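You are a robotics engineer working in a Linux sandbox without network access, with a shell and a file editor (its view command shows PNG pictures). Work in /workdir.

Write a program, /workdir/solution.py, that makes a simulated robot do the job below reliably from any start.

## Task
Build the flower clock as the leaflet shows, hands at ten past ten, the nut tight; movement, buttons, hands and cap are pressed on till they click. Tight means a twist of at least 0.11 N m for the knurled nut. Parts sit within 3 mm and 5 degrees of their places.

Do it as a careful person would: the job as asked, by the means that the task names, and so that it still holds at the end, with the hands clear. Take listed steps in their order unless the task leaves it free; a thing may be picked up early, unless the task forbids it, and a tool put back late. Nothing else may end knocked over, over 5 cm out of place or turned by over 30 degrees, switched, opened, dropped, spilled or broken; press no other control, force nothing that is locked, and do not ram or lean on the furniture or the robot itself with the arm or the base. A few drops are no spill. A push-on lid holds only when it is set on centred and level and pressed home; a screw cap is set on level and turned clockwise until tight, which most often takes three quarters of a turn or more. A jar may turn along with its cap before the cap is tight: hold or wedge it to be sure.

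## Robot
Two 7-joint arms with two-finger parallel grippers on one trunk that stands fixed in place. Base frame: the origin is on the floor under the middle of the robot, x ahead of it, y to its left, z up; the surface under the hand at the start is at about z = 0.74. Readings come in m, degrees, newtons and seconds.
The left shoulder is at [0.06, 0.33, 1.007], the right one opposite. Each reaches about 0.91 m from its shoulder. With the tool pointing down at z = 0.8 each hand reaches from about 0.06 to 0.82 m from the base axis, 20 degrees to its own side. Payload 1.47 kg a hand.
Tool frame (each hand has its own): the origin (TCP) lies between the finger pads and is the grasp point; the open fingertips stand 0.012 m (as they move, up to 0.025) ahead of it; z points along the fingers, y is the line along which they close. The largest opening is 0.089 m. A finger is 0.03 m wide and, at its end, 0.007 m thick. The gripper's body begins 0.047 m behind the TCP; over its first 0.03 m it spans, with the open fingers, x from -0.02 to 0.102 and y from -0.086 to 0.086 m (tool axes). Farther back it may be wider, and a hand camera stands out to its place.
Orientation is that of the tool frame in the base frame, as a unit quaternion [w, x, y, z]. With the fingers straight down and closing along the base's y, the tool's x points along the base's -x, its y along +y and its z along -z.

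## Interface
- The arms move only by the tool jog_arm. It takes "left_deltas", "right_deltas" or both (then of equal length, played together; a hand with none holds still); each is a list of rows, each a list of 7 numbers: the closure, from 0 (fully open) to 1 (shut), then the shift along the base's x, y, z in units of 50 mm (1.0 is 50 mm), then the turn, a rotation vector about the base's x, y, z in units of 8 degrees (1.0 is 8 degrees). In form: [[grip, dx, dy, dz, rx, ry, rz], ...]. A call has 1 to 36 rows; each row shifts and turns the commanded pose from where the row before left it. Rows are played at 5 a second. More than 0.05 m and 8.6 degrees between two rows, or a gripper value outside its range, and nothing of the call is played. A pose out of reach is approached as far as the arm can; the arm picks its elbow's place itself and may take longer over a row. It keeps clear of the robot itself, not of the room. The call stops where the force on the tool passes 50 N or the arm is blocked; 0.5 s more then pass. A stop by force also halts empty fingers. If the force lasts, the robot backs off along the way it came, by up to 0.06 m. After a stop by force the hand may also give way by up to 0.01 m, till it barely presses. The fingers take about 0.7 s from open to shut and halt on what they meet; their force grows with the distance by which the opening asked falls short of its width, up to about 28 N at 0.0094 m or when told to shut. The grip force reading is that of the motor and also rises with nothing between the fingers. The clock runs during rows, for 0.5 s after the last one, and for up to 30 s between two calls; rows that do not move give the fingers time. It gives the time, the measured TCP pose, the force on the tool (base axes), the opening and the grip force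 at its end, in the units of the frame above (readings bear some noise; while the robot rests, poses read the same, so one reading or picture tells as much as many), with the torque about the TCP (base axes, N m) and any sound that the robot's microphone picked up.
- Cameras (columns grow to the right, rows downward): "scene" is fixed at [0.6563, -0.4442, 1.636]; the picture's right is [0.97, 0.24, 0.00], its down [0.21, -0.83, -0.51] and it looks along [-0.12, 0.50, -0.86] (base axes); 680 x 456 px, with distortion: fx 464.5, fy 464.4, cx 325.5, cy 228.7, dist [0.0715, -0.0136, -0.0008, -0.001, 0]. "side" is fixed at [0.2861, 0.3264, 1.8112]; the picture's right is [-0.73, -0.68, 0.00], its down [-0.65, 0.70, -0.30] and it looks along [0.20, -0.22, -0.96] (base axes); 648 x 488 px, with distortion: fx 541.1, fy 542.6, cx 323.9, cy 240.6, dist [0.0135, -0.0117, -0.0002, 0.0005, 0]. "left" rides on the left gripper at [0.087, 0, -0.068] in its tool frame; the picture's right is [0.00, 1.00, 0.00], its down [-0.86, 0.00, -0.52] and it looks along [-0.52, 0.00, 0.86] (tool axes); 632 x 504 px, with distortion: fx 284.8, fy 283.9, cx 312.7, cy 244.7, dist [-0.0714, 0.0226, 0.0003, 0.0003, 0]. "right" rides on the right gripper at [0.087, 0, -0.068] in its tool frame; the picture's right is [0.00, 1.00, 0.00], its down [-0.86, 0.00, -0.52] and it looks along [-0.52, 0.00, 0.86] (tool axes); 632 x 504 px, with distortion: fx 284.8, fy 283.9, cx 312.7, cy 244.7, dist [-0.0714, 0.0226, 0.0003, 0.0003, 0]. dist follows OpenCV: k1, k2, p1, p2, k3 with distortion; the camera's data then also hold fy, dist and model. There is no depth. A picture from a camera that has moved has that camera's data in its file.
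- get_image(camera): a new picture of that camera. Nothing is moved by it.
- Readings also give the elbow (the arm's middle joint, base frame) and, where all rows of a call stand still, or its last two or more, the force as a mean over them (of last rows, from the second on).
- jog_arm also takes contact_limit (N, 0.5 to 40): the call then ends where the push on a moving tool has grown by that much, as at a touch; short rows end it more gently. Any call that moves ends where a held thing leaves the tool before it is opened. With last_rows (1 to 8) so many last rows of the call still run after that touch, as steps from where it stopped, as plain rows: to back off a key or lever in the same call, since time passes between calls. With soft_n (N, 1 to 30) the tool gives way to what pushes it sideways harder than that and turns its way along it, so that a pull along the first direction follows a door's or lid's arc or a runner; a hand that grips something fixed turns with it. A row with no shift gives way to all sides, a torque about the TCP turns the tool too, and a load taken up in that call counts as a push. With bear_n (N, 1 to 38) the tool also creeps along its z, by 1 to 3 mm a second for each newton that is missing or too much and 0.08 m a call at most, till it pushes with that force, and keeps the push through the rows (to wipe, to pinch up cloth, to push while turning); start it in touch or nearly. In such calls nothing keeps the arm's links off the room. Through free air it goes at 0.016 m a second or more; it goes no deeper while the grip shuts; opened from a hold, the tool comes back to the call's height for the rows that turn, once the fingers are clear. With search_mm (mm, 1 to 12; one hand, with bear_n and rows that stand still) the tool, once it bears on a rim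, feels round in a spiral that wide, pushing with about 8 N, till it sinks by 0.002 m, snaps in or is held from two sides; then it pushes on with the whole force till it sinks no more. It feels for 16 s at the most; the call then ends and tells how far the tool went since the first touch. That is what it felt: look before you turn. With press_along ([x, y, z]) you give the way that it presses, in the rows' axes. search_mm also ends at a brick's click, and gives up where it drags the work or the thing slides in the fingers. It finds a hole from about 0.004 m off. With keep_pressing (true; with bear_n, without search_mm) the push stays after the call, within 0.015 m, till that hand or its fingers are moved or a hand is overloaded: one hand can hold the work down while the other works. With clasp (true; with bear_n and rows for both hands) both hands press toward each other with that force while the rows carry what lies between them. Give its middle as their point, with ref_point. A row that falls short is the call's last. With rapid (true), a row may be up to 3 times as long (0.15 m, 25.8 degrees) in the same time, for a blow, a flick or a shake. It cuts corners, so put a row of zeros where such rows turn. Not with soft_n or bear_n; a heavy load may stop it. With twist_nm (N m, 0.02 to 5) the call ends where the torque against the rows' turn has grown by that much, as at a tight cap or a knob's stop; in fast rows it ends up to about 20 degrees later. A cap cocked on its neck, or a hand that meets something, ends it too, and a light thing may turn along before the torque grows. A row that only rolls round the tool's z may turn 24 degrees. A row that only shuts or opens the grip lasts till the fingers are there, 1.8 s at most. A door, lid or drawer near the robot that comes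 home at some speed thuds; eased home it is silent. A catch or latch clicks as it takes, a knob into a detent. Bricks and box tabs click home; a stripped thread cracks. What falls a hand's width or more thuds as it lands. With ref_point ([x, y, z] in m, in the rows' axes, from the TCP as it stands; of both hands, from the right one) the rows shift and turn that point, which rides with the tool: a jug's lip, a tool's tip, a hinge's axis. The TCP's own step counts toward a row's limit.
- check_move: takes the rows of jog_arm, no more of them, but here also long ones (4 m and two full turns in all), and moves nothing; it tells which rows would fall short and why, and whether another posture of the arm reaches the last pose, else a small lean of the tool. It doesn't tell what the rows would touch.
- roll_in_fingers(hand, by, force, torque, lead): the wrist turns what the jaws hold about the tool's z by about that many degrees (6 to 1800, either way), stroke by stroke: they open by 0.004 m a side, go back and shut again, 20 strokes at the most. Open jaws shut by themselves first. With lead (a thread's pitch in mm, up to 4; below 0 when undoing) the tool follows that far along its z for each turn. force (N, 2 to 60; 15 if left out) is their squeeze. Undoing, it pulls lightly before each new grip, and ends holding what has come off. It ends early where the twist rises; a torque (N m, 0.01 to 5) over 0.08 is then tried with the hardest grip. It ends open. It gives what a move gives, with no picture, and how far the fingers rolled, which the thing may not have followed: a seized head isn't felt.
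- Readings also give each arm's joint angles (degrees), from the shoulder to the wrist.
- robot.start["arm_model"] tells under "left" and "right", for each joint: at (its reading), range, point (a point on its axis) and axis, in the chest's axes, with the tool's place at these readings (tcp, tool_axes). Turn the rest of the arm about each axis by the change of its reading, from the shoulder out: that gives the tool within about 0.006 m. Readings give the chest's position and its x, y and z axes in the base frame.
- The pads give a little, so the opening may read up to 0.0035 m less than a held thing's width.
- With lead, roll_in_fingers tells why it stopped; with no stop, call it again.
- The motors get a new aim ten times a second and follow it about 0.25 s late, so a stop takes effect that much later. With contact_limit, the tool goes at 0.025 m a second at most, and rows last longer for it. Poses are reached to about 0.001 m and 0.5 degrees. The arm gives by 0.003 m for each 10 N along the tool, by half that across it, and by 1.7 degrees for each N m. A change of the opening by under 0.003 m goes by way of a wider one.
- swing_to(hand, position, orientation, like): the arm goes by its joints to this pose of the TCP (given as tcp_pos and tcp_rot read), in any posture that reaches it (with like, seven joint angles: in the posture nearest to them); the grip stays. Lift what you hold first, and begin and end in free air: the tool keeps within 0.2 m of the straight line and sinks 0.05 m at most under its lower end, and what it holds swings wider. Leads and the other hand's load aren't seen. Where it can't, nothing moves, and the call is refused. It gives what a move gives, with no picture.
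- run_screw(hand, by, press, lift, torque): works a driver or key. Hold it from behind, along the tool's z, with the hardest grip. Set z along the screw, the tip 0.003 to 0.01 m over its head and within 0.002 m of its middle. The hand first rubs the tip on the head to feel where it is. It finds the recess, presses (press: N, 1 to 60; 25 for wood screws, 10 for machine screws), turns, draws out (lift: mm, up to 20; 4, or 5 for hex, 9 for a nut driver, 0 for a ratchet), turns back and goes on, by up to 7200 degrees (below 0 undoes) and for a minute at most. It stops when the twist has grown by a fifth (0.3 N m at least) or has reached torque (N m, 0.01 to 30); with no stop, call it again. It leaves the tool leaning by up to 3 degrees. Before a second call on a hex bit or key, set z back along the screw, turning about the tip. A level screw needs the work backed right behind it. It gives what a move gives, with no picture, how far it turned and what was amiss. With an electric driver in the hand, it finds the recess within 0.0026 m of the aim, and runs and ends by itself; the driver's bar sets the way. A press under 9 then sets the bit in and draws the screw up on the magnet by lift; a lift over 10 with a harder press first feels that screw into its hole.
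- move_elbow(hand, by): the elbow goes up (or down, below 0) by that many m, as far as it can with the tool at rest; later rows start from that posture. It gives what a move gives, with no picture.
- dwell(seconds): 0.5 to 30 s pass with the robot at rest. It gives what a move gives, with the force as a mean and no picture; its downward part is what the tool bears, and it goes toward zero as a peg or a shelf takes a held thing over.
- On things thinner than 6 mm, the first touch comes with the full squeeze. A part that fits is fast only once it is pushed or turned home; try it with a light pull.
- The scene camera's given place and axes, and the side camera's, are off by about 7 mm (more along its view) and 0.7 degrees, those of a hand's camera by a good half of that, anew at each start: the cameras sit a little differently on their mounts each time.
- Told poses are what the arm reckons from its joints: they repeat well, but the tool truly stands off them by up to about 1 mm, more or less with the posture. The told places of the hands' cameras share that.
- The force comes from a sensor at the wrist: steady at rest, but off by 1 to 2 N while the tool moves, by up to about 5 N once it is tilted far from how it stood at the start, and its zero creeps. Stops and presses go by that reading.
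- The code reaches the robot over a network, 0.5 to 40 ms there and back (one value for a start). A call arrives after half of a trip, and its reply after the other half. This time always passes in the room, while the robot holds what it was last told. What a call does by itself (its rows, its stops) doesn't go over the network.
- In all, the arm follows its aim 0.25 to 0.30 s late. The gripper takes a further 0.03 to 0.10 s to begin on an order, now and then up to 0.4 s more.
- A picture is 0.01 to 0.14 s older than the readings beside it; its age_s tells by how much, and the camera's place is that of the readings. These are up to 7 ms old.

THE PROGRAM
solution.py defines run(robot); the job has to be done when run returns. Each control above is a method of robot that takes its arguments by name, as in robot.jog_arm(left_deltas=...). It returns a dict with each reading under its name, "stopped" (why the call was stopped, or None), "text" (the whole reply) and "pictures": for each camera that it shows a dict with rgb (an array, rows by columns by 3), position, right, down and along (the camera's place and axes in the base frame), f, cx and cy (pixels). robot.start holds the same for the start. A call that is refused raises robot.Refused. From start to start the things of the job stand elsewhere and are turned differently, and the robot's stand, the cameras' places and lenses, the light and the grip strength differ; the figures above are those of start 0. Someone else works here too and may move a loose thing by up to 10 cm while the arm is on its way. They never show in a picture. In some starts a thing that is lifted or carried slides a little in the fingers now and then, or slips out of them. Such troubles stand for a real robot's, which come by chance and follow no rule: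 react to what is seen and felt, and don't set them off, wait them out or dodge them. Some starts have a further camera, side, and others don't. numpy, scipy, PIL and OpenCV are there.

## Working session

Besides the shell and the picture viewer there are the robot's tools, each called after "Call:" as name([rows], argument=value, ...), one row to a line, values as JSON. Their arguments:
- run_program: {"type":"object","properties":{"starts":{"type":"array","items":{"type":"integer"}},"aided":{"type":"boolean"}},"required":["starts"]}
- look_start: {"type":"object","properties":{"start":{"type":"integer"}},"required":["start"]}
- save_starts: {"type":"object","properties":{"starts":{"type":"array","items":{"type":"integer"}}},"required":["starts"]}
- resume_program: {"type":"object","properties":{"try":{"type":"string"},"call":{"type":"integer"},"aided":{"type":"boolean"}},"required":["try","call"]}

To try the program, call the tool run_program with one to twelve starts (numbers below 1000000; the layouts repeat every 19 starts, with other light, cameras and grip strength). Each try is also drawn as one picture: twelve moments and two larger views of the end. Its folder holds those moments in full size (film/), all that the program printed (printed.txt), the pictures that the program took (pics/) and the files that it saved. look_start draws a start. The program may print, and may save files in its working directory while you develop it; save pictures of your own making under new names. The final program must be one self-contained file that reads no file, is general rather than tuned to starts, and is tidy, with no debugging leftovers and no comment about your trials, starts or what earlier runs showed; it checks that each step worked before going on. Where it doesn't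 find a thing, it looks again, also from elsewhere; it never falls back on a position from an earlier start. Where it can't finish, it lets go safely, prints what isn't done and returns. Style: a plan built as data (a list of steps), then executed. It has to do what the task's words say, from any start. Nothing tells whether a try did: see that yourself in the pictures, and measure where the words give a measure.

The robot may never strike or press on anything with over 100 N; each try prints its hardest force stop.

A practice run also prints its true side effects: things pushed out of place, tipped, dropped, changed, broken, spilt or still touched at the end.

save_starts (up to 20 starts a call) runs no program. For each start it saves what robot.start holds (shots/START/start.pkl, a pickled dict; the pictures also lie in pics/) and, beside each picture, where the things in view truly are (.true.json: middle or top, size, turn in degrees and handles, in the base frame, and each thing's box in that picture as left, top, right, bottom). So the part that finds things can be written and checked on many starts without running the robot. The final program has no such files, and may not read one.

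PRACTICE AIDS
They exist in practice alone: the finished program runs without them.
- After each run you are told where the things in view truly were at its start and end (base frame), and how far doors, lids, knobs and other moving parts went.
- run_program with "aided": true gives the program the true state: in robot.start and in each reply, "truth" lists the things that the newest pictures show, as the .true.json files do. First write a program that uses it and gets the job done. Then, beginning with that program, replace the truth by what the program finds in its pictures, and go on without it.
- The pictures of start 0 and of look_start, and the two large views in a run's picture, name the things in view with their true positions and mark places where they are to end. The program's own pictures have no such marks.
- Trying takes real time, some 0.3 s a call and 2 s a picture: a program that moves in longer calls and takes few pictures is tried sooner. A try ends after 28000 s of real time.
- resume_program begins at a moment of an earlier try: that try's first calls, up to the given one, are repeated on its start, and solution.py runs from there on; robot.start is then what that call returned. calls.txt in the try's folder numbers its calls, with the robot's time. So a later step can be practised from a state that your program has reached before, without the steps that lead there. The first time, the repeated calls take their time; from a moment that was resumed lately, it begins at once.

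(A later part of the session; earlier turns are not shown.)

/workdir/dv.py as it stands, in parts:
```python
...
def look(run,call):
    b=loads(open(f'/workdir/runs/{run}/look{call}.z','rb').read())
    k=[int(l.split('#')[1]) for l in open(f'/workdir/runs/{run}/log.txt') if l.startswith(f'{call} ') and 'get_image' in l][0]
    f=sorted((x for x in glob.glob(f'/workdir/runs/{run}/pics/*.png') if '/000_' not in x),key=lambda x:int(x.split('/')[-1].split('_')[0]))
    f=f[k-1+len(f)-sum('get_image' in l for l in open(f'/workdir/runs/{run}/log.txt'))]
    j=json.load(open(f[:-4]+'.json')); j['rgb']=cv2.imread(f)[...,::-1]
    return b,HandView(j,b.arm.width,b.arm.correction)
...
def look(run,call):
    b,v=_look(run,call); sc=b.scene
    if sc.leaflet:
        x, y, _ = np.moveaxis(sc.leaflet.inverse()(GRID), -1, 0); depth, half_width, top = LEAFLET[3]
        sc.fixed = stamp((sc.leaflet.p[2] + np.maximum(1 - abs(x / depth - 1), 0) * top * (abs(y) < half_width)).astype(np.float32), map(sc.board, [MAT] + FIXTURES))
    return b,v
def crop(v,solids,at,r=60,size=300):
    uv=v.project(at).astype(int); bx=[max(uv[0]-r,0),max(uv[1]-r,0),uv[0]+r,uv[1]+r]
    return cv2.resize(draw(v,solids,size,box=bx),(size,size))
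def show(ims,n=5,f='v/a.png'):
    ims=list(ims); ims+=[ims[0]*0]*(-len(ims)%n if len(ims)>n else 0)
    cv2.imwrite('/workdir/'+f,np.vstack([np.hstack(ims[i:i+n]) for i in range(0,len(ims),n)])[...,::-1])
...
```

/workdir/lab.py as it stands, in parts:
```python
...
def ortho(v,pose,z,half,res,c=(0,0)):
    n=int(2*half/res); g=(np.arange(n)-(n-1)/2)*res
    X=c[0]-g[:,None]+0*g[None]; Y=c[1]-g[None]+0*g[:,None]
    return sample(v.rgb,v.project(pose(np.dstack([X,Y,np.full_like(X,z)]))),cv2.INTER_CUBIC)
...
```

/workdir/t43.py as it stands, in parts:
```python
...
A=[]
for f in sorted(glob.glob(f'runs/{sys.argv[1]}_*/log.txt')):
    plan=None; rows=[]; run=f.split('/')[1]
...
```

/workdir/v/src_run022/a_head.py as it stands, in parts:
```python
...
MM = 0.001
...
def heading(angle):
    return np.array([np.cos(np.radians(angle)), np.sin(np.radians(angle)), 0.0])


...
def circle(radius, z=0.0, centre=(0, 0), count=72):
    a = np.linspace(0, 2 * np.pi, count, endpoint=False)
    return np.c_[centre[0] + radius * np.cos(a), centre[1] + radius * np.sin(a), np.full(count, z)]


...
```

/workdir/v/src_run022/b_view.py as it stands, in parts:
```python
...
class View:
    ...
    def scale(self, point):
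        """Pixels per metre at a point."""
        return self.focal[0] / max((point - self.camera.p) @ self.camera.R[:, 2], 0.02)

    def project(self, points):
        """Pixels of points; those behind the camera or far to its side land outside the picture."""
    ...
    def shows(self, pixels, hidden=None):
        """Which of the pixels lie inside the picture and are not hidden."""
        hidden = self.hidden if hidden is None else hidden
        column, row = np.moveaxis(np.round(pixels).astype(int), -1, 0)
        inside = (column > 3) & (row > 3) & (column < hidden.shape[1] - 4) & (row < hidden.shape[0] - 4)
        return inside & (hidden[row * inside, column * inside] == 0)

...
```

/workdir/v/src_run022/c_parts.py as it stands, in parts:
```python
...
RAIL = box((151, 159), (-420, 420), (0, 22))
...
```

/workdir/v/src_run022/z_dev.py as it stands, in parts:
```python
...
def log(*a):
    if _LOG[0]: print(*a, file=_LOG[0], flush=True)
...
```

Call:
run_program(starts=[20,21,22,23,24,26,13,15,17,18,27,28], aided=true)

```text
start 20: the program ran to its end; ended at 687 s after 450 calls; force stops 0; side effects: none; picture: runs/022_start20/film.png
truly, at the start (base frame, m): rubber washer middle [0.482, 0.165, 0.758], turned -90.0 degrees; brass washer middle [0.542, 0.165, 0.758], turned -90.0 degrees; clock dial middle [0.602, 0.32, 0.774], turned -55.0 degrees; clock movement middle [0.524, -0.182, 0.774], turned -62.0 degrees; knurled nut middle [0.602, 0.165, 0.753], turned -90.0 degrees; purple flower button middle [0.611, -0.122, 0.754], turned 149.0 degrees; yellow flower button middle [0.596, -0.358, 0.754], turned -14.0 degrees; pink flower button middle [0.557, -0.407, 0.751], turned 175.0 degrees; blue flower button middle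 [0.462, -0.048, 0.754], turned -156.0 degrees; purple flower button middle [0.412, -0.148, 0.745], turned 36.0 degrees; yellow flower button middle [0.41, -0.301, 0.745], turned 73.0 degrees; pink flower button middle [0.451, -0.307, 0.754], turned 90.0 degrees; blue flower button middle [0.503, -0.391, 0.754], turned -125.0 degrees; purple flower button middle [0.436, -0.361, 0.751], turned 59.0 degrees; yellow flower button middle [0.548, -0.32, 0.754], turned -159.0 degrees; pink flower button middle [0.53, -0.26, 0.754], turned 110.0 degrees
truly, at the end (base frame, m): rubber washer middle [0.588, 0.016, 0.774], turned -92.0 degrees; clock dial middle [0.588, 0.016, 0.777], turned -92.0 degrees; clock movement middle [0.594, 0.016, 0.782], turned -92.0 degrees; knurled nut middle [0.588, 0.016, 0.787], turned -43.0 degrees; purple flower button middle [0.549, -0.045, 0.786], turned 147.0 degrees; yellow flower button middle [0.59, 0.088, 0.786], turned -17.0 degrees; pink flower button middle [0.626, 0.077, 0.786], turned -117.0 degrees; blue flower button middle [0.527, 0.054, 0.786], turned 172.0 degrees; purple flower button middle [0.66, 0.013, 0.786], turned 63.0 degrees; yellow flower button middle [0.524, -0.018, 0.786], turned 41.0 degrees; pink flower button middle [0.621, -0.048, 0.786], turned 163.0 degrees; blue flower button middle [0.651, 0.049, 0.786], turned -112.0 degrees; purple flower button middle [0.554, 0.079, 0.786], turned 61.0 degrees; yellow flower button middle [0.649, -0.023, 0.786], turned 154.0 degrees; pink flower button middle [0.516, 0.018, 0.786], turned 77.0 degrees; blue flower button middle [0.585, -0.056, 0.786], turned -31.0 degrees
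The clock is built.
sim 687s real 1631s cpu 45s calls 450 pics 107 0:33 1:28 2:40 3:20 4:152 5:22 6:25 7:20 8:22 9:18 10:19 11:19 12:18 13:41 14:21 15:42 16:23 17:31 18:24 19:23

start 21: the program ran to its end; ended at 1781 s after 963 calls; force stops 0; side effects: none; picture: runs/022_start21/film.png
truly, at the start (base frame, m): rubber washer middle [0.382, 0.265, 0.758], turned -90.0 degrees; brass washer middle [0.442, 0.265, 0.758], turned -90.0 degrees; clock dial middle [0.502, 0.42, 0.774], turned -55.0 degrees; clock movement middle [0.594, -0.039, 0.774], turned 0.0 degrees; knurled nut middle [0.502, 0.265, 0.753], turned -90.0 degrees; purple flower button middle [0.559, -0.263, 0.754], turned 83.0 degrees; yellow flower button middle [0.347, -0.252, 0.754], turned 72.0 degrees; pink flower button middle [0.528, 0.002, 0.754], turned -95.0 degrees; blue flower button middle [0.356, 0.015, 0.754], turned -9.0 degrees; purple flower button middle [0.442, -0.03, 0.754], turned 68.0 degrees; yellow flower button middle [0.467, -0.29, 0.754], turned 113.0 degrees; pink flower button middle [0.314, -0.18, 0.745], turned -180.0 degrees; blue flower button middle [0.609, -0.246, 0.754], turned 110.0 degrees; purple flower button middle [0.32, 0.19, 0.745], turned 56.0 degrees; yellow flower button middle [0.724, -0.165, 0.745], turned -89.0 degrees; pink flower button middle [0.358, -0.084, 0.754], turned 10.0 degrees
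truly, at the end (base frame, m): rubber washer middle [0.485, 0.119, 0.774], turned -90.0 degrees; brass washer middle [0.485, 0.119, 0.782], turned -89.0 degrees; clock dial middle [0.485, 0.119, 0.777], turned -89.0 degrees; clock movement middle [0.491, 0.119, 0.782], turned -90.0 degrees; knurled nut middle [0.485, 0.119, 0.787], turned -4.0 degrees; purple flower button middle [0.557, 0.119, 0.786], turned 84.0 degrees; yellow flower button middle [0.548, 0.083, 0.786], turned 163.0 degrees; pink flower button middle [0.522, 0.057, 0.786], turned -109.0 degrees; blue flower button middle [0.422, 0.154, 0.786], turned 96.0 degrees; purple flower button middle [0.45, 0.056, 0.786], turned 69.0 degrees; yellow flower button middle [0.484, 0.191, 0.786], turned 129.0 degrees; pink flower button middle [0.413, 0.118, 0.786], turned 121.0 degrees; blue flower button middle [0.547, 0.155, 0.786], turned 95.0 degrees; purple flower button middle [0.448, 0.181, 0.786], turned 101.0 degrees; yellow flower button middle [0.423, 0.082, 0.786], turned -103.0 degrees; pink flower button middle [0.52, 0.181, 0.786], turned -5.0 degrees
nut: the part slipped out of the fingers
minute hand: the part slipped out of the fingers
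a minute hand is seen where it cannot be gripped
a minute hand is seen where it cannot be gripped
a minute hand is seen where it cannot be gripped
a minute hand is seen where it cannot be gripped
a minute hand is seen where it cannot be gripped
minute hand: no minute hand was found
a minute hand is seen where it cannot be gripped
a minute hand is seen where it cannot be gripped
a minute hand is seen where it cannot be gripped
minute hand: no minute hand was found
a minute hand is seen where it cannot be gripped
a minute hand is seen where it cannot be gripped
a minute hand is seen where it cannot be gripped
a minute hand is seen where it cannot be gripped
minute hand: no minute hand was found
a minute hand is seen where it cannot be gripped
a minute hand is seen where it cannot be gripped
a minute hand is seen where it cannot be gripped
a minute hand is seen where it cannot be gripped
a minute hand is seen where it cannot be gripped
minute hand: no minute hand was found
a minute hand is seen where it cannot be gripped
a minute hand is seen where it cannot be gripped
a minute hand is seen where it cannot be gripped
a minute hand is seen where it cannot be gripped
minute hand: no minute hand was found
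a minute hand is seen where it cannot be gripped
a minute hand is seen where it cannot be gripped
a minute hand is seen where it cannot be gripped
a minute hand is seen where it cannot be gripped
a minute hand is seen where it cannot be gripped
minute hand: no minute hand was found
a minute hand is seen where it cannot be gripped
a minute hand is seen where it cannot be gripped
a minute hand is seen where it cannot be gripped
a minute hand is seen where it cannot be gripped
minute hand: no minute hand was found
Not done: minute hand, cap
sim 1781s real 2585s cpu 70s calls 963 pics 307 0:35 1:24 2:34 3:20 4:171 5:26 6:21 7:18 8:22 9:18 10:21 11:21 12:21 13:33 14:25 15:25 16:24 17:25 18:1155!

start 22: the program ran to its end; ended at 784 s after 494 calls; force stops 0; side effects: none; picture: runs/022_start22/film.png
truly, at the start (base frame, m): rubber washer middle [0.532, 0.215, 0.758], turned -90.0 degrees; brass washer middle [0.592, 0.215, 0.758], turned -90.0 degrees; clock dial middle [0.652, 0.37, 0.774], turned -55.0 degrees; clock movement middle [0.653, -0.076, 0.774], turned 93.0 degrees; knurled nut middle [0.652, 0.215, 0.753], turned -90.0 degrees; purple flower button middle [0.553, -0.343, 0.754], turned 11.0 degrees; yellow flower button middle [0.575, -0.131, 0.754], turned 144.0 degrees; pink flower button middle [0.729, -0.293, 0.754], turned 18.0 degrees; blue flower button middle [0.519, 0.048, 0.754], turned -132.0 degrees; purple flower button middle [0.895, -0.256, 0.745], turned -119.0 degrees; yellow flower button middle [0.486, -0.184, 0.752], turned 29.0 degrees; pink flower button middle [0.617, -0.321, 0.754], turned -155.0 degrees; blue flower button middle [0.59, -0.231, 0.754], turned 152.0 degrees; purple flower button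 middle [0.581, -0.074, 0.754], turned -99.0 degrees; yellow flower button middle [0.66, -0.338, 0.754], turned -169.0 degrees; pink flower button middle [0.459, -0.076, 0.745], turned -83.0 degrees
truly, at the end (base frame, m): rubber washer middle [0.646, 0.077, 0.774], turned -90.0 degrees; brass washer middle [0.647, 0.077, 0.782], turned -86.0 degrees; clock dial middle [0.647, 0.077, 0.777], turned -91.0 degrees; clock movement middle [0.652, 0.077, 0.782], turned -91.0 degrees; knurled nut middle [0.646, 0.077, 0.787], turned -9.0 degrees; purple flower button middle [0.719, 0.076, 0.786], turned 55.0 degrees; yellow flower button middle [0.708, 0.04, 0.786], turned 158.0 degrees; pink flower button middle [0.682, 0.014, 0.786], turned 18.0 degrees; blue flower button middle [0.71, 0.112, 0.786], turned -178.0 degrees; purple flower button middle [0.612, 0.14, 0.786], turned -119.0 degrees; yellow flower button middle [0.648, 0.149, 0.786], turned 31.0 degrees; pink flower button middle [0.575, 0.078, 0.786], turned -171.0 degrees; blue flower button middle [0.585, 0.114, 0.786], turned 121.0 degrees; purple flower button middle [0.61, 0.016, 0.786], turned -163.0 degrees; yellow flower button middle [0.584, 0.042, 0.786], turned 145.0 degrees; pink flower button middle [0.684, 0.139, 0.786], turned -99.0 degrees
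purple button at 12: the fingers did not close on the part
The clock is built.
sim 784s real 1781s cpu 44s calls 494 pics 108 0:46 1:34 2:24 3:17 4:168 5:45 6:22 7:21 8:20 9:25 10:20 11:22 12:22 13:45 14:55 15:19 16:21 17:39 18:50 19:27

start 23: the program ran to its end; ended at 705 s after 459 calls; force stops 0; side effects: none; picture: runs/022_start23/film.png
truly, at the start (base frame, m): rubber washer middle [0.482, 0.215, 0.758], turned -90.0 degrees; brass washer middle [0.542, 0.215, 0.758], turned -90.0 degrees; clock dial middle [0.602, 0.37, 0.774], turned -55.0 degrees; clock movement middle [0.664, -0.085, 0.774], turned 106.0 degrees; knurled nut middle [0.479, 0.146, 0.753], turned 118.0 degrees; purple flower button middle [0.687, -0.293, 0.754], turned -28.0 degrees; yellow flower button middle [0.622, -0.31, 0.754], turned 86.0 degrees; pink flower button middle [0.526, -0.058, 0.754], turned -165.0 degrees; blue flower button middle [0.681, -0.16, 0.754], turned -121.0 degrees; purple flower button middle [0.42, 0.095, 0.745], turned 31.0 degrees; yellow flower button middle [0.409, -0.089, 0.745], turned 172.0 degrees; pink flower button middle [0.475, -0.047, 0.754], turned 70.0 degrees; blue flower button middle [0.426, -0.026, 0.745], turned 117.0 degrees; purple flower button middle [0.451, -0.306, 0.754], turned -97.0 degrees; yellow flower button middle [0.524, -0.269, 0.754], turned -70.0 degrees; pink flower button middle [0.418, 0.152, 0.745], turned -32.0 degrees
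truly, at the end (base frame, m): rubber washer middle [0.597, 0.068, 0.774], turned -90.0 degrees; brass washer middle [0.597, 0.069, 0.782], turned -64.0 degrees; clock dial middle [0.597, 0.069, 0.777], turned -92.0 degrees; clock movement middle [0.602, 0.069, 0.782], turned -92.0 degrees; knurled nut middle [0.596, 0.069, 0.787], turned 129.0 degrees; purple flower button middle [0.669, 0.066, 0.786], turned 29.0 degrees; yellow flower button middle [0.599, 0.141, 0.786], turned 85.0 degrees; pink flower button middle [0.635, 0.13, 0.786], turned 179.0 degrees; blue flower button middle [0.66, 0.103, 0.786], turned -108.0 degrees; purple flower button middle [0.559, 0.008, 0.786], turned 30.0 degrees; yellow flower button middle [0.658, 0.031, 0.786], turned -175.0 degrees; pink flower button middle [0.525, 0.071, 0.786], turned 38.0 degrees; blue flower button middle [0.536, 0.107, 0.786], turned 55.0 degrees; purple flower button middle [0.563, 0.132, 0.786], turned -8.0 degrees; yellow flower button middle [0.533, 0.035, 0.786], turned -86.0 degrees; pink flower button middle [0.631, 0.005, 0.786], turned -19.0 degrees
The clock is built.
sim 705s real 1665s cpu 45s calls 459 pics 107 0:52 1:28 2:34 3:29 4:164 5:27 6:20 7:19 8:30 9:19 10:20 11:18 12:19 13:22 14:24 15:24 16:26 17:36 18:26 19:27

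start 24: the program ran to its end; ended at 1223 s after 748 calls; force stops 0; side effects: none; picture: runs/022_start24/film.png
truly, at the start (base frame, m): rubber washer middle [0.482, 0.265, 0.758], turned -90.0 degrees; brass washer middle [0.542, 0.265, 0.758], turned -90.0 degrees; clock dial middle [0.602, 0.42, 0.774], turned -55.0 degrees; clock movement middle [0.61, -0.275, 0.774], turned 108.0 degrees; knurled nut middle [0.602, 0.265, 0.753], turned -90.0 degrees; purple flower button middle [0.501, -0.298, 0.754], turned 37.0 degrees; yellow flower button middle [0.414, -0.009, 0.745], turned 7.0 degrees; pink flower button middle [0.436, 0.101, 0.751], turned -142.0 degrees; blue flower button middle [0.84, -0.11, 0.745], turned 137.0 degrees; purple flower button middle [0.533, -0.145, 0.754], turned -134.0 degrees; yellow flower button middle [0.482, -0.079, 0.754], turned 149.0 degrees; pink flower button middle [0.535, -0.19, 0.754], turned 175.0 degrees; blue flower button middle [0.599, -0.161, 0.754], turned 149.0 degrees; purple flower button middle [0.417, -0.183, 0.745], turned -174.0 degrees; yellow flower button middle [0.468, -0.255, 0.754], turned 176.0 degrees; pink flower button middle [0.412, -0.059, 0.745], turned -53.0 degrees
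truly, at the end (base frame, m): brass washer middle [0.594, 0.124, 0.782], turned -82.0 degrees; clock dial middle [0.594, 0.124, 0.777], turned -82.0 degrees; clock movement middle [0.6, 0.124, 0.782], turned -82.0 degrees; knurled nut middle [0.594, 0.124, 0.787], turned -23.0 degrees; purple flower button middle [0.665, 0.134, 0.786], turned 74.0 degrees; yellow flower button middle [0.661, 0.097, 0.786], turned 60.0 degrees; pink flower button middle [0.621, 0.191, 0.786], turned -158.0 degrees; blue flower button middle [0.604, 0.053, 0.786], turned 129.0 degrees; purple flower button middle [0.567, 0.057, 0.786], turned -141.0 degrees; yellow flower button middle [0.537, 0.08, 0.786], turned 142.0 degrees; pink flower button middle [0.523, 0.114, 0.786], turned -164.0 degrees; blue flower button middle [0.651, 0.168, 0.786], turned 142.0 degrees; purple flower button middle [0.55, 0.181, 0.786], turned -137.0 degrees; yellow flower button middle [0.584, 0.195, 0.786], turned 170.0 degrees; pink flower button middle [0.638, 0.067, 0.786], turned -15.0 degrees; blue flower button middle [0.527, 0.151, 0.786], turned 75.0 degrees
movement: no movement was found
movement: the fingers met something over the movement
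nut: it is not seen in its place
pink button at 2: the fingers did not close on the part
The clock is built.
sim 1222s real 2144s cpu 67s calls 748 pics 215 0:466 1:20 2:35 3:19 4:163 5:24 6:25 7:44 8:33 9:22 10:18 11:21 12:21 13:26 14:23 15:41 16:33 17:38 18:32 19:75

start 26: the program ran to its end; ended at 785 s after 496 calls; force stops 0; side effects: none; picture: runs/022_start26/film.png
truly, at the start (base frame, m): rubber washer middle [0.482, 0.165, 0.758], turned -90.0 degrees; brass washer middle [0.542, 0.165, 0.758], turned -90.0 degrees; clock dial middle [0.602, 0.32, 0.774], turned -55.0 degrees; clock movement middle [0.694, -0.139, 0.774], turned 0.0 degrees; knurled nut middle [0.602, 0.165, 0.753], turned -90.0 degrees; purple flower button middle [0.426, -0.25, 0.745], turned -117.0 degrees; yellow flower button middle [0.414, -0.203, 0.745], turned 71.0 degrees; pink flower button middle [0.416, -0.299, 0.745], turned 127.0 degrees; blue flower button middle [0.544, -0.339, 0.754], turned -45.0 degrees; purple flower button middle [0.47, -0.071, 0.754], turned 9.0 degrees; yellow flower button middle [0.462, -0.012, 0.754], turned 65.0 degrees; pink flower button middle [0.845, -0.23, 0.745], turned -118.0 degrees; blue flower button middle [0.616, -0.196, 0.754], turned -113.0 degrees; purple flower button middle [0.458, 0.121, 0.754], turned -37.0 degrees; yellow flower button middle [0.573, -0.092, 0.754], turned 98.0 degrees; pink flower button middle [0.415, -0.099, 0.745], turned -111.0 degrees
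truly, at the end (base frame, m): rubber washer middle [0.593, 0.019, 0.774], turned -90.0 degrees; brass washer middle [0.593, 0.019, 0.782], turned -92.0 degrees; clock dial middle [0.593, 0.019, 0.777], turned -90.0 degrees; clock movement middle [0.599, 0.019, 0.782], turned -90.0 degrees; knurled nut middle [0.593, 0.019, 0.787], turned -29.0 degrees; purple flower button middle [0.558, 0.081, 0.786], turned -109.0 degrees; yellow flower button middle [0.656, -0.018, 0.786], turned 131.0 degrees; pink flower button middle [0.521, 0.019, 0.786], turned 82.0 degrees; blue flower button middle [0.593, -0.053, 0.786], turned -46.0 degrees; purple flower button middle [0.557, -0.044, 0.786], turned 15.0 degrees; yellow flower button middle [0.531, -0.017, 0.786], turned 33.0 degrees; pink flower button middle [0.629, -0.044, 0.786], turned -118.0 degrees; blue flower button middle [0.531, 0.055, 0.786], turned -142.0 degrees; purple flower button middle [0.665, 0.018, 0.786], turned -33.0 degrees; yellow flower button middle [0.594, 0.091, 0.786], turned 158.0 degrees; pink flower button middle [0.63, 0.081, 0.786], turned -111.0 degrees
purple button at 8: the part slipped out of the fingers
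The clock is built.
sim 785s real 1832s cpu 51s calls 496 pics 115 0:46 1:19 2:30 3:26 4:154 5:22 6:26 7:24 8:21 9:19 10:18 11:20 12:20 13:71 14:19 15:25 16:60 17:29 18:34 19:62

start 13: the program ran to its end; ended at 635 s after 432 calls; force stops 0; side effects: none; picture: runs/022_start13/film.png
truly, at the start (base frame, m): rubber washer middle [0.482, 0.165, 0.758], turned -90.0 degrees; brass washer middle [0.542, 0.165, 0.758], turned -90.0 degrees; clock dial middle [0.602, 0.32, 0.774], turned -55.0 degrees; clock movement middle [0.598, -0.153, 0.774], turned 14.0 degrees; knurled nut middle [0.602, 0.165, 0.753], turned -90.0 degrees; purple flower button middle [0.662, -0.354, 0.754], turned 92.0 degrees; yellow flower button middle [0.593, -0.303, 0.754], turned 157.0 degrees; pink flower button middle [0.483, -0.356, 0.754], turned -107.0 degrees; blue flower button middle [0.721, -0.092, 0.754], turned 4.0 degrees; purple flower button middle [0.482, -0.002, 0.754], turned 77.0 degrees; yellow flower button middle [0.518, -0.288, 0.754], turned -52.0 degrees; pink flower button middle [0.493, -0.213, 0.754], turned -104.0 degrees; blue flower button middle [0.595, -0.375, 0.754], turned -32.0 degrees; purple flower button middle [0.736, -0.177, 0.754], turned 35.0 degrees; yellow flower button middle [0.55, -0.396, 0.754], turned -170.0 degrees; pink flower button middle [0.463, -0.085, 0.754], turned -157.0 degrees
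truly, at the end (base frame, m): rubber washer middle [0.593, 0.016, 0.774], turned -89.0 degrees; brass washer middle [0.593, 0.016, 0.782], turned -89.0 degrees; clock dial middle [0.593, 0.016, 0.777], turned -90.0 degrees; clock movement middle [0.599, 0.016, 0.782], turned -90.0 degrees; knurled nut middle [0.593, 0.016, 0.787], turned -56.0 degrees; purple flower button middle [0.665, 0.017, 0.786], turned 91.0 degrees; yellow flower button middle [0.656, -0.019, 0.786], turned 113.0 degrees; pink flower button middle [0.521, 0.016, 0.786], turned -122.0 degrees; blue flower button middle [0.53, 0.052, 0.786], turned 64.0 degrees; purple flower button middle [0.557, 0.078, 0.786], turned 108.0 degrees; yellow flower button middle [0.531, -0.02, 0.786], turned -82.0 degrees; pink flower button middle [0.629, 0.079, 0.786], turned -104.0 degrees; blue flower button middle [0.655, 0.053, 0.786], turned -91.0 degrees; purple flower button middle [0.558, -0.047, 0.786], turned 34.0 degrees; yellow flower button middle [0.593, 0.088, 0.786], turned 161.0 degrees; pink flower button middle [0.63, -0.046, 0.786], turned -67.0 degrees
The clock is built.
sim 635s real 1567s cpu 42s calls 432 pics 102 0:36 1:18 2:40 3:28 4:148 5:24 6:20 7:19 8:21 9:20 10:19 11:19 12:20 13:17 14:21 15:19 16:21 17:25 18:23 19:35

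start 15: the program ran to its end; ended at 659 s after 431 calls; force stops 0; side effects: none; picture: runs/022_start15/film.png
truly, at the start (base frame, m): rubber washer middle [0.382, 0.265, 0.758], turned -90.0 degrees; brass washer middle [0.442, 0.265, 0.758], turned -90.0 degrees; clock dial middle [0.502, 0.42, 0.774], turned -55.0 degrees; clock movement middle [0.531, -0.088, 0.774], turned 88.0 degrees; knurled nut middle [0.502, 0.265, 0.753], turned -90.0 degrees; purple flower button middle [0.744, -0.228, 0.745], turned 4.0 degrees; yellow flower button middle [0.313, -0.097, 0.745], turned 137.0 degrees; pink flower button middle [0.387, -0.256, 0.754], turned 36.0 degrees; blue flower button middle [0.311, 0.104, 0.745], turned -2.0 degrees; purple flower button middle [0.345, 0.035, 0.754], turned 162.0 degrees; yellow flower button middle [0.518, -0.299, 0.754], turned -54.0 degrees; pink flower button middle [0.472, -0.249, 0.754], turned -94.0 degrees; blue flower button middle [0.434, -0.037, 0.754], turned 53.0 degrees; purple flower button middle [0.368, -0.063, 0.754], turned 83.0 degrees; yellow flower button middle [0.638, 0.014, 0.754], turned 96.0 degrees; pink flower button middle [0.617, -0.115, 0.754], turned -73.0 degrees
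truly, at the end (base frame, m): rubber washer middle [0.495, 0.122, 0.774], turned -91.0 degrees; brass washer middle [0.494, 0.122, 0.782], turned -92.0 degrees; clock dial middle [0.495, 0.122, 0.777], turned -91.0 degrees; clock movement middle [0.5, 0.122, 0.782], turned -91.0 degrees; knurled nut middle [0.494, 0.122, 0.787], turned -30.0 degrees; purple flower button middle [0.46, 0.185, 0.786], turned 17.0 degrees; yellow flower button middle [0.497, 0.194, 0.786], turned 136.0 degrees; pink flower button middle [0.423, 0.124, 0.786], turned 5.0 degrees; blue flower button middle [0.434, 0.16, 0.786], turned 57.0 degrees; purple flower button middle [0.567, 0.12, 0.786], turned 161.0 degrees; yellow flower button middle [0.432, 0.088, 0.786], turned -85.0 degrees; pink flower button middle [0.532, 0.184, 0.786], turned -95.0 degrees; blue flower button middle [0.558, 0.157, 0.786], turned -23.0 degrees; purple flower button middle [0.458, 0.061, 0.786], turned 81.0 degrees; yellow flower button middle [0.556, 0.085, 0.786], turned 125.0 degrees; pink flower button middle [0.529, 0.059, 0.786], turned -44.0 degrees
The clock is built.
sim 659s real 1570s cpu 43s calls 431 pics 101 0:40 1:20 2:35 3:19 4:139 5:18 6:20 7:23 8:32 9:30 10:20 11:20 12:18 13:24 14:26 15:25 16:24 17:37 18:25 19:24

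start 17: the program ran to its end; ended at 1597 s after 929 calls; force stops 0; side effects: none; picture: runs/022_start17/film.png
truly, at the start (base frame, m): rubber washer middle [0.532, 0.215, 0.758], turned -90.0 degrees; brass washer middle [0.592, 0.215, 0.758], turned -90.0 degrees; clock dial middle [0.652, 0.37, 0.774], turned -55.0 degrees; clock movement middle [0.719, -0.133, 0.774], turned -46.0 degrees; knurled nut middle [0.652, 0.215, 0.753], turned -90.0 degrees; purple flower button middle [0.765, -0.307, 0.754], turned -136.0 degrees; yellow flower button middle [0.462, 0.184, 0.745], turned 7.0 degrees; pink flower button middle [0.702, -0.339, 0.754], turned -140.0 degrees; blue flower button middle [0.514, 0.04, 0.754], turned 58.0 degrees; purple flower button middle [0.466, -0.122, 0.745], turned -145.0 degrees; yellow flower button middle [0.673, -0.286, 0.754], turned 24.0 degrees; pink flower button middle [0.569, -0.149, 0.754], turned 123.0 degrees; blue flower button middle [0.598, -0.052, 0.754], turned -90.0 degrees; purple flower button middle [0.605, -0.091, 0.754], turned -93.0 degrees; yellow flower button middle [0.83, -0.228, 0.745], turned -156.0 degrees; pink flower button middle [0.637, -0.193, 0.754], turned -133.0 degrees
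truly, at the end (base frame, m): rubber washer middle [0.649, 0.072, 0.774], turned -90.0 degrees; brass washer middle [0.649, 0.072, 0.782], turned -83.0 degrees; clock dial middle [0.65, 0.072, 0.777], turned -90.0 degrees; clock movement middle [0.655, 0.072, 0.782], turned -90.0 degrees; knurled nut middle [0.649, 0.072, 0.787], turned -16.0 degrees; purple flower button middle [0.614, 0.01, 0.786], turned -87.0 degrees; yellow flower button middle [0.712, 0.036, 0.786], turned 52.0 degrees; pink flower button middle [0.686, 0.01, 0.786], turned -80.0 degrees; blue flower button middle [0.514, 0.04, 0.754], turned 58.0 degrees; purple flower button middle [0.614, 0.135, 0.786], turned -130.0 degrees; yellow flower button middle [0.587, 0.036, 0.786], turned 39.0 degrees; pink flower button middle [0.569, -0.149, 0.754], turned 123.0 degrees; blue flower button middle [0.587, 0.108, 0.786], turned -105.0 degrees; purple flower button middle [0.722, 0.072, 0.786], turned -48.0 degrees; yellow flower button middle [0.83, -0.228, 0.745], turned -156.0 degrees; pink flower button middle [0.578, 0.072, 0.786], turned -133.0 degrees
the part
a yellow button is seen where it cannot be gripped
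a yellow button is seen where it cannot be gripped
a yellow button is seen where it cannot be gripped
a yellow button is seen where it cannot be gripped
a yellow button is seen where it cannot be gripped
yellow button at 9: no yellow button was found
a yellow button is seen where it cannot be gripped
a yellow button is seen where it cannot be gripped
a yellow button is seen where it cannot be gripped
a yellow button is seen where it cannot be gripped
a yellow button is seen where it cannot be gripped
yellow button at 9: no yellow button was found
a yellow button is seen where it cannot be gripped
a yellow button is seen where it cannot be gripped
a yellow button is seen where it cannot be gripped
a yellow button is seen where it cannot be gripped
yellow button at 9: no yellow button was found
a yellow button is seen where it cannot be gripped
a yellow button is seen where it cannot be gripped
a yellow button is seen where it cannot be gripped
a yellow button is seen where it cannot be gripped
yellow button at 9: no yellow button was found
a yellow button is seen where it cannot be gripped
a yellow button is seen where it cannot be gripped
a yellow button is seen where it cannot be gripped
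a yellow button is seen where it cannot be gripped
yellow button at 9: no yellow button was found
a yellow button is seen where it cannot be gripped
a yellow button is seen where it cannot be gripped
a yellow button is seen where it cannot be gripped
a yellow button is seen where it cannot be gripped
a yellow button is seen where it cannot be gripped
yellow button at 9: no yellow button was found
a yellow button is seen where it cannot be gripped
a yellow button is seen where it cannot be gripped
a yellow button is seen where it cannot be gripped
a yellow button is seen where it cannot be gripped
a yellow button is seen where it cannot be gripped
yellow button at 9: no yellow button was found
a yellow button is seen where it cannot be gripped
a yellow button is seen where it cannot be gripped
a yellow button is seen where it cannot be gripped
a yellow button is seen where it cannot be gripped
a yellow button is seen where it cannot be gripped
yellow button at 9: no yellow button was found
Not done: yellow button at 9, pink button at 10, blue button at 11, hour hand, minute hand, cap
sim 1597s real 2676s cpu 92s calls 929 pics 310 0:34 1:35 2:35 3:20 4:206 5:44 6:21 7:24 8:20 9:20 10:22 11:19 12:20 13:25 14:1013!

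start 18: the program ran to its end; ended at 828 s after 531 calls; force stops 0; side effects: none; picture: runs/022_start18/film.png
truly, at the start (base frame, m): rubber washer middle [0.482, 0.165, 0.758], turned -90.0 degrees; brass washer middle [0.542, 0.165, 0.758], turned -90.0 degrees; clock dial middle [0.602, 0.32, 0.774], turned -55.0 degrees; clock movement middle [0.56, -0.232, 0.774], turned -21.0 degrees; knurled nut middle [0.602, 0.165, 0.753], turned -90.0 degrees; purple flower button middle [0.658, -0.386, 0.754], turned -73.0 degrees; yellow flower button middle [0.436, -0.108, 0.751], turned -63.0 degrees; pink flower button middle [0.527, -0.152, 0.754], turned -116.0 degrees; blue flower button middle [0.4, -0.315, 0.745], turned 116.0 degrees; purple flower button middle [0.663, -0.209, 0.754], turned -46.0 degrees; yellow flower button middle [0.4, -0.377, 0.745], turned 54.0 degrees; pink flower button middle [0.637, -0.088, 0.754], turned -2.0 degrees; blue flower button middle [0.825, -0.252, 0.745], turned -15.0 degrees; purple flower button middle [0.734, -0.149, 0.754], turned -27.0 degrees; yellow flower button middle [0.778, -0.252, 0.745], turned -149.0 degrees; pink flower button middle [0.452, -0.021, 0.754], turned 143.0 degrees
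truly, at the end (base frame, m): rubber washer middle [0.598, 0.016, 0.774], turned -87.0 degrees; brass washer middle [0.598, 0.017, 0.782], turned -88.0 degrees; clock dial middle [0.598, 0.016, 0.777], turned -88.0 degrees; clock movement middle [0.603, 0.017, 0.782], turned -88.0 degrees; knurled nut middle [0.597, 0.016, 0.787], turned -28.0 degrees; purple flower button middle [0.56, 0.078, 0.786], turned -128.0 degrees; yellow flower button middle [0.595, 0.088, 0.786], turned -55.0 degrees; pink flower button middle [0.632, 0.08, 0.786], turned -114.0 degrees; blue flower button middle [0.659, 0.055, 0.786], turned 73.0 degrees; purple flower button middle [0.67, 0.019, 0.786], turned -44.0 degrees; yellow flower button middle [0.661, -0.017, 0.786], turned 146.0 degrees; pink flower button middle [0.526, 0.014, 0.786], turned -16.0 degrees; blue flower button middle [0.6, -0.055, 0.786], turned -13.0 degrees; purple flower button middle [0.564, -0.047, 0.786], turned -26.0 degrees; yellow flower button middle [0.537, -0.022, 0.786], turned -168.0 degrees; pink flower button middle [0.636, -0.045, 0.786], turned 130.0 degrees
rubber washer: the rubber washer has slid in the fingers
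yellow button at 5: the yellow button at 5 did not click
a purple button is seen where it cannot be gripped
purple button at 8: the part slipped out of the fingers
The clock is built.
sim 828s real 1991s cpu 51s calls 531 pics 124 0:35 1:92 2:24 3:27 4:154 5:27 6:21 7:19 8:24 9:20 10:80 11:18 12:21 13:60 14:38 15:20 16:22 17:25 18:24 19:35

start 27: the program ran to its end; ended at 887 s after 567 calls; force stops 0; side effects: none; picture: runs/022_start27/film.png
truly, at the start (base frame, m): rubber washer middle [0.482, 0.165, 0.758], turned -90.0 degrees; brass washer middle [0.542, 0.165, 0.758], turned -90.0 degrees; clock dial middle [0.602, 0.32, 0.774], turned -55.0 degrees; clock movement middle [0.663, -0.116, 0.774], turned 113.0 degrees; knurled nut middle [0.602, 0.165, 0.753], turned -90.0 degrees; purple flower button middle [0.473, 0.085, 0.754], turned -177.0 degrees; yellow flower button middle [0.454, -0.242, 0.754], turned 76.0 degrees; pink flower button middle [0.668, -0.387, 0.754], turned 155.0 degrees; blue flower button middle [0.412, 0.072, 0.745], turned -85.0 degrees; purple flower button middle [0.496, -0.357, 0.754], turned -99.0 degrees; yellow flower button middle [0.436, -0.295, 0.751], turned -166.0 degrees; pink flower button middle [0.611, -0.366, 0.754], turned 94.0 degrees; blue flower button middle [0.555, -0.233, 0.754], turned -72.0 degrees; purple flower button middle [0.42, -0.362, 0.745], turned 152.0 degrees; yellow flower button middle [0.418, -0.143, 0.745], turned 178.0 degrees; pink flower button middle [0.411, -0.056, 0.745], turned 109.0 degrees
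truly, at the end (base frame, m): clock dial middle [0.591, 0.017, 0.777], turned -91.0 degrees; clock movement middle [0.597, 0.016, 0.782], turned -90.0 degrees; knurled nut middle [0.591, 0.017, 0.787], turned -52.0 degrees; purple flower button middle [0.554, -0.045, 0.786], turned -178.0 degrees; yellow flower button middle [0.653, -0.021, 0.786], turned 30.0 degrees; pink flower button middle [0.628, 0.078, 0.786], turned 153.0 degrees; blue flower button middle [0.654, 0.051, 0.786], turned -131.0 degrees; purple flower button middle [0.663, 0.015, 0.786], turned -100.0 degrees; yellow flower button middle [0.593, 0.089, 0.786], turned -169.0 degrees; pink flower button middle [0.519, 0.018, 0.786], turned 93.0 degrees; blue flower button middle [0.53, 0.054, 0.786], turned -87.0 degrees; purple flower button middle [0.556, 0.08, 0.786], turned 126.0 degrees; yellow flower button middle [0.528, -0.018, 0.786], turned 161.0 degrees; pink flower button middle [0.626, -0.046, 0.786], turned 137.0 degrees; blue flower button middle [0.59, -0.055, 0.786], turned -63.0 degrees; hour hand middle [0.599, 0.029, 0.794], turned -92.0 degrees
purple button at 8: the fingers did not close on the part
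purple button at 8: the purple button at 8 would not go on
cap: the cap has slid in the fingers
The clock is built.
sim 887s real 2036s cpu 57s calls 567 pics 128 0:37 1:24 2:33 3:28 4:157 5:25 6:21 7:20 8:20 9:33 10:18 11:21 12:21 13:171 14:39 15:22 16:25 17:38 18:35 19:58

start 28: the program ran to its end; ended at 877 s after 547 calls; force stops 0; side effects: none; picture: runs/022_start28/film.png
truly, at the start (base frame, m): rubber washer middle [0.432, 0.315, 0.758], turned -90.0 degrees; brass washer middle [0.492, 0.315, 0.758], turned -90.0 degrees; clock dial middle [0.552, 0.47, 0.774], turned -55.0 degrees; clock movement middle [0.669, -0.035, 0.774], turned -103.0 degrees; knurled nut middle [0.415, 0.195, 0.753], turned 0.0 degrees; purple flower button middle [0.469, -0.256, 0.752], turned 9.0 degrees; yellow flower button middle [0.359, -0.265, 0.745], turned 74.0 degrees; pink flower button middle [0.615, 0.027, 0.754], turned 0.0 degrees; blue flower button middle [0.549, -0.01, 0.754], turned -58.0 degrees; purple flower button middle [0.642, -0.219, 0.754], turned 133.0 degrees; yellow flower button middle [0.587, -0.174, 0.754], turned -127.0 degrees; pink flower button middle [0.402, -0.135, 0.754], turned 6.0 degrees; blue flower button middle [0.414, 0.065, 0.754], turned 115.0 degrees; purple flower button middle [0.442, -0.202, 0.754], turned 53.0 degrees; yellow flower button middle [0.418, 0.133, 0.754], turned -148.0 degrees; pink flower button middle [0.758, -0.12, 0.745], turned -85.0 degrees
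truly, at the end (base frame, m): rubber washer middle [0.542, 0.169, 0.774], turned -115.0 degrees; brass washer middle [0.542, 0.17, 0.782], turned -95.0 degrees; clock dial middle [0.542, 0.169, 0.777], turned -94.0 degrees; clock movement middle [0.548, 0.169, 0.782], turned -94.0 degrees; knurled nut middle [0.542, 0.169, 0.787], turned 44.0 degrees; purple flower button middle [0.51, 0.234, 0.786], turned 65.0 degrees; yellow flower button middle [0.602, 0.129, 0.786], turned 103.0 degrees; pink flower button middle [0.574, 0.105, 0.786], turned -3.0 degrees; blue flower button middle [0.607, 0.201, 0.786], turned 13.0 degrees; purple flower button middle [0.614, 0.165, 0.786], turned -170.0 degrees; yellow flower button middle [0.547, 0.241, 0.786], turned -85.0 degrees; pink flower button middle [0.47, 0.174, 0.786], turned -27.0 degrees; blue flower button middle [0.538, 0.097, 0.786], turned 81.0 degrees; purple flower button middle [0.502, 0.109, 0.786], turned 34.0 degrees; yellow flower button middle [0.478, 0.137, 0.786], turned 179.0 degrees; pink flower button middle [0.582, 0.229, 0.786], turned -29.0 degrees
rubber washer: the rubber washer has slid in the fingers
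rubber washer: the rubber washer has slid in the fingers
rubber washer: the rubber washer has slid in the fingers
rubber washer: the part slipped out of the fingers
The clock is built.
sim 877s real 1938s cpu 56s calls 547 pics 125 0:30 1:167 2:23 3:27 4:165 5:28 6:22 7:18 8:22 9:19 10:17 11:20 12:23 13:60 14:21 15:26 16:26 17:26 18:30 19:64
```

```bash
cd /workdir && cat > t53.py <<'E'
# last hand-camera picture of each run, laid flat in the clock's frame, with the wanted hand directions
from dv import *
import sys,re
ims=[]
for d in sorted(glob.glob(f'runs/{sys.argv[1]}_*')):
    run=d[5:]
    calls=[int(l.split()[0]) for l in open(d+'/log.txt') if 'get_image' in l and 'on_seat' in l]
    b,v=look(run,calls[-1])
    P=b.scene.clock.pose
    im=ortho(v,P,.016,.1,.2/330).copy()
    for a,r in ((55,40),(-60,56)):
        q=heading(a)*r*MM; cv2.circle(im,(int(164.5-q[1]/.2*330),int(164.5-q[0]/.2*330)),2,(255,0,0),-1)
    cv2.putText(im,run,(2,12),0,.45,(255,0,255),1); ims.append(im)
show(ims,4)
E
python t53.py 022
```

```text
(no output)
```

View /workdir/v/a.png

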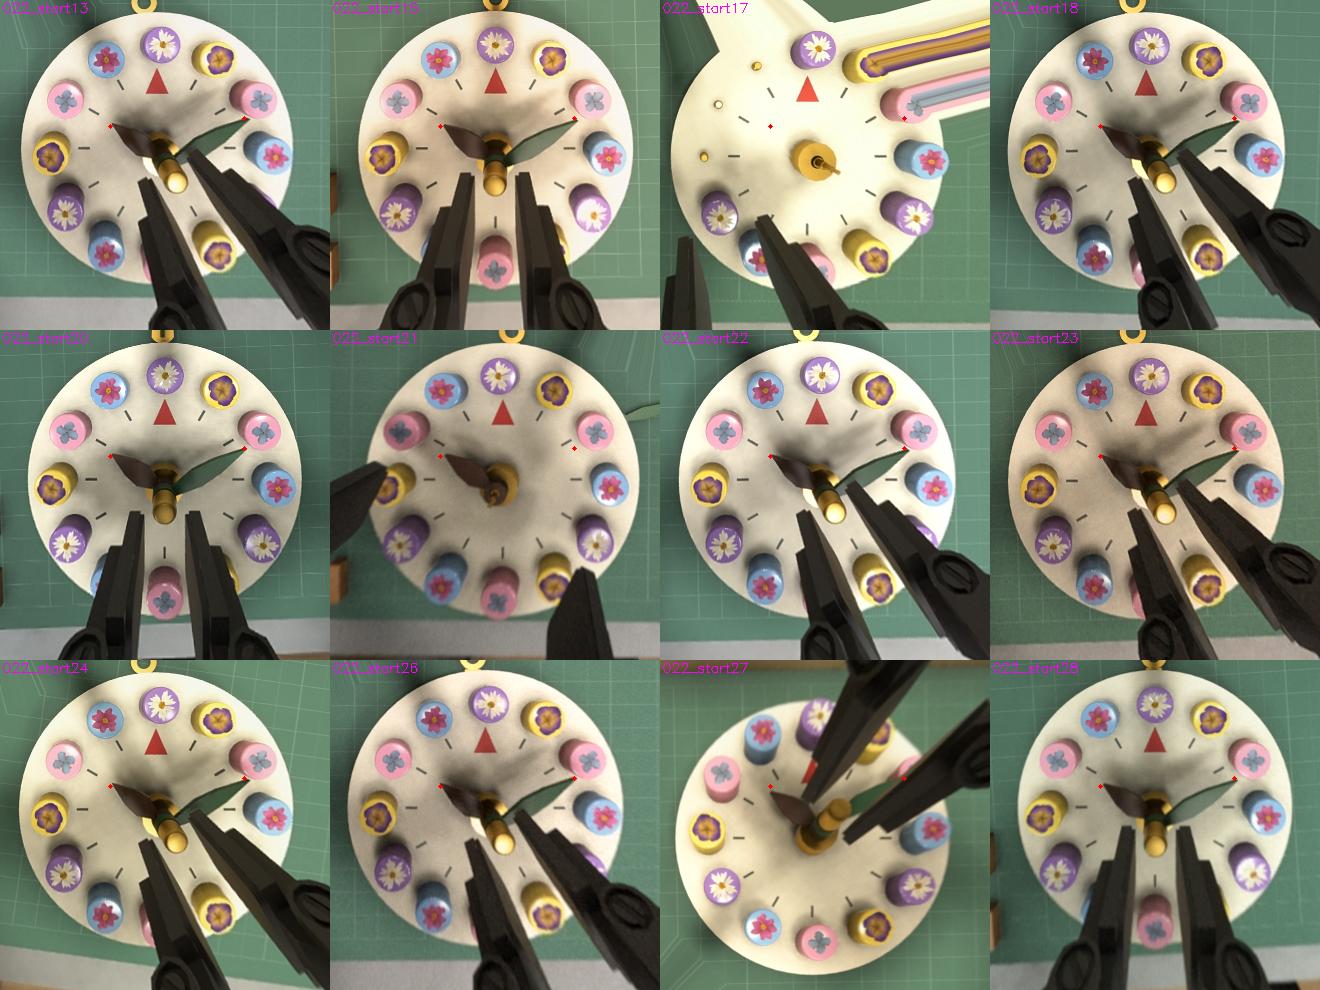

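```bash
cd /workdir && grep "plan_grasp" runs/022_start17/log.txt | grep -n "None" | head -8 | cut -c1-150;  grep "plan_grasp" runs/022_start21/log.txt | grep -n "None" | head -8 | cut -c1-150; grep -h "survey.*board" runs/022_start17/log.txt runs/022_start21/log.txt; grep -n "the part$" -B3 -A3 runs/022_start17/printed.txt | head -20; W=190 ./L 022_start21 "=== step 18 " 0 14
```

```text
32:   plan_grasp 0.2s: yellow button (830.9 -229.4 740.3) y-0.0 t0.0 s0.90: None
33:   plan_grasp 0.2s: yellow button (830.2 -229.7 740.3) y-0.0 t0.0 s1.00: None
34:   plan_grasp 0.2s: yellow button (830.7 -229.0 740.2) y0.0 t0.0 s0.98: None
35:   plan_grasp 0.2s: yellow button (830.9 -230.1 740.3) y-0.0 t0.0 s0.98: None
36:   plan_grasp 0.2s: yellow button (830.0 -228.8 740.3) y0.0 t0.0 s1.00: None
37:   plan_grasp 0.2s: yellow button (830.9 -229.1 740.3) y-0.0 t0.0 s0.98: None
38:   plan_grasp 0.2s: yellow button (830.4 -229.2 740.3) y-0.0 t0.0 s1.00: None
39:   plan_grasp 0.2s: yellow button (831.1 -228.8 740.2) y0.0 t0.0 s0.80: None
42:   plan_grasp 0.0s: minute hand (519.5 28.6 749.1) y-73.8 t0.0 s0.75: None
43:   plan_grasp 0.0s: minute hand (519.4 29.0 749.1) y-73.8 t0.0 s0.76: None
44:   plan_grasp 0.0s: minute hand (520.1 28.2 749.1) y-73.9 t0.0 s0.78: None
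45:   plan_grasp 0.0s: minute hand (519.6 29.9 749.1) y-73.7 t0.0 s0.76: None
46:   plan_grasp 0.0s: minute hand (519.7 29.9 749.1) y-74.0 t0.0 s0.75: None
47:   plan_grasp 0.0s: minute hand (519.5 28.7 749.1) y-73.7 t0.0 s0.76: None
48:   plan_grasp 0.0s: minute hand (520.3 28.3 749.1) y-74.1 t0.0 s0.79: None
49:   plan_grasp 0.0s: minute hand (519.4 29.7 749.1) y-73.9 t0.0 s0.75: None
   survey 7.9s: board (652.0 70.4 749.3) y0.0 t0.0 leaflet (887.0 122.4 740.3) y7.0 t0.0 clock (642.0 68.8 749.7) y0.0 t0.0
   survey 7.3s: board (502.1 121.8 749.0) y0.1 t0.0 leaflet (723.0 178.1 740.0) y-3.9 t0.0 clock (492.7 120.9 749.6) y0.1 t0.0
1:purple button at 12: the fingers did not close on the part
2-a yellow button is seen where it cannot be gripped
3-a yellow button is seen where it cannot be gripped
4-a yellow button is seen where it cannot be gripped
=== step 18 minute hand after call 400
 plan_grasp: minute hand (614.9 -154.1 757.1) y-89.9 t0.0 s0.97: right grip (614.9 -154.1 782.8) yaw -90 lean 0 in(0.0 -0.0 25.7) ground True play 0.006
401 624s r look_from.swing.travel 5r d(0.0 0.0 68.7) -> (484.9 119.3 910.3) F[0.5,0.6,0.3] w88.8 g0.0 q36,4 
402 626s r look_from.swing.swing swing_to #100 -> (582.3 -154.4 910.0) F[0.5,0.7,0.3] w88.8 g0.1 q10,-69 
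403 628s r inspect.look_from.travel 5r d(31.8 -0.5 -67.5) -> (614.4 -155.1 842.3) F[0.2,0.6,0.2] w88.8 g0.0 q9,-68 
 inspect: minute hand (614.9 -154.1 757.1) y-89.9 t0.0 s0.97 -> minute hand (614.5 -154.2 757.1) y-90.0 t0.0 s0.90
 plan_grasp: minute hand (614.5 -154.2 757.1) y-90.0 t0.0 s0.90: right grip (614.5 -154.2 782.8) yaw -90 lean 0 in(0.0 -0.0 25.7) ground True play 0.006
405 629s r grasp.travel 2r d(-0.2 0.1 -0.6) -> (614.2 -155.0 842.6) F[0.4,0.6,0.3] w25.7 g0.0 q10,-69 
406 630s r grasp.move 4r d(-0.3 0.0 -46.1) -> (614.0 -154.8 795.8) F[0.5,0.7,0.4] w25.7 g0.0 q9,-68 
407 633s r grasp.feel 10r d(-0.1 -0.2 -16.7) cl2.0 -> (614.1 -154.7 782.0) F[0.3,0.7,0.6] w25.7 g0.1 q9,-68 STOP9 
408 634s r grasp.shift 2r d(0.0 0.0 0.9) -> (614.2 -154.6 783.0) F[0.4,0.5,0.2] w25.7 g0.1 q9,-68 
409 634s r grasp.close_on 1r d(0.0 0.0 0.0) -> (614.3 -154.6 783.0) F[0.5,0.6,0.5] w14.0 g28.1 q9,-68 
410 638s r bring.travel 14r d(-129.3 273.5 59.5) a31 -> (484.4 119.7 841.6) F[0.4,0.8,0.2] w0.0 g22.4 q21,-65 STOP14 the held thing left the tool thud
411 639s r open_to 1r d(0.0 0.0 0.0) -> (484.3 119.7 841.4) F[0.4,0.6,0.2] w8.1 g0.0 q21,-65 
412 640s r travel 1r d(0.0 0.0 0.0) -> (484.4 119.7 841.5) F[0.4,0.6,0.4] w8.1 g0.1 q21,-65 
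```

```bash
cd /workdir && cat > t54.py <<'E'
from dv import *
import re
def pick(run,at,n=3):
    out=[]
    for l in open(f'runs/{run}/log.txt'):
        if 'get_image' in l and ('find' in l):
            c=int(l.split()[0]); b,v=look(run,c); uv=v.project(np.array([at]))
            if v.shows(uv)[0] and 60<uv[0,0]<570 and 60<uv[0,1]<440: out.append((v.scale(np.array(at)),c,b,v))
            if len(out)>8: break
    out.sort(key=lambda x:-x[0]); return out[:n]
ims=[]
for run,at in (('022_start17',(.83,-.228,.745)),('022_start21',(.53,.02,.75))):
    for s,c,b,v in pick(run,at):
        ims.append(crop(v,[b.scene.board(RAIL)]+[x for t in b.scene.things for x in t.body],np.array(at),110,400))
show(ims,3)
E
python t54.py
```

```text
(no output)
```

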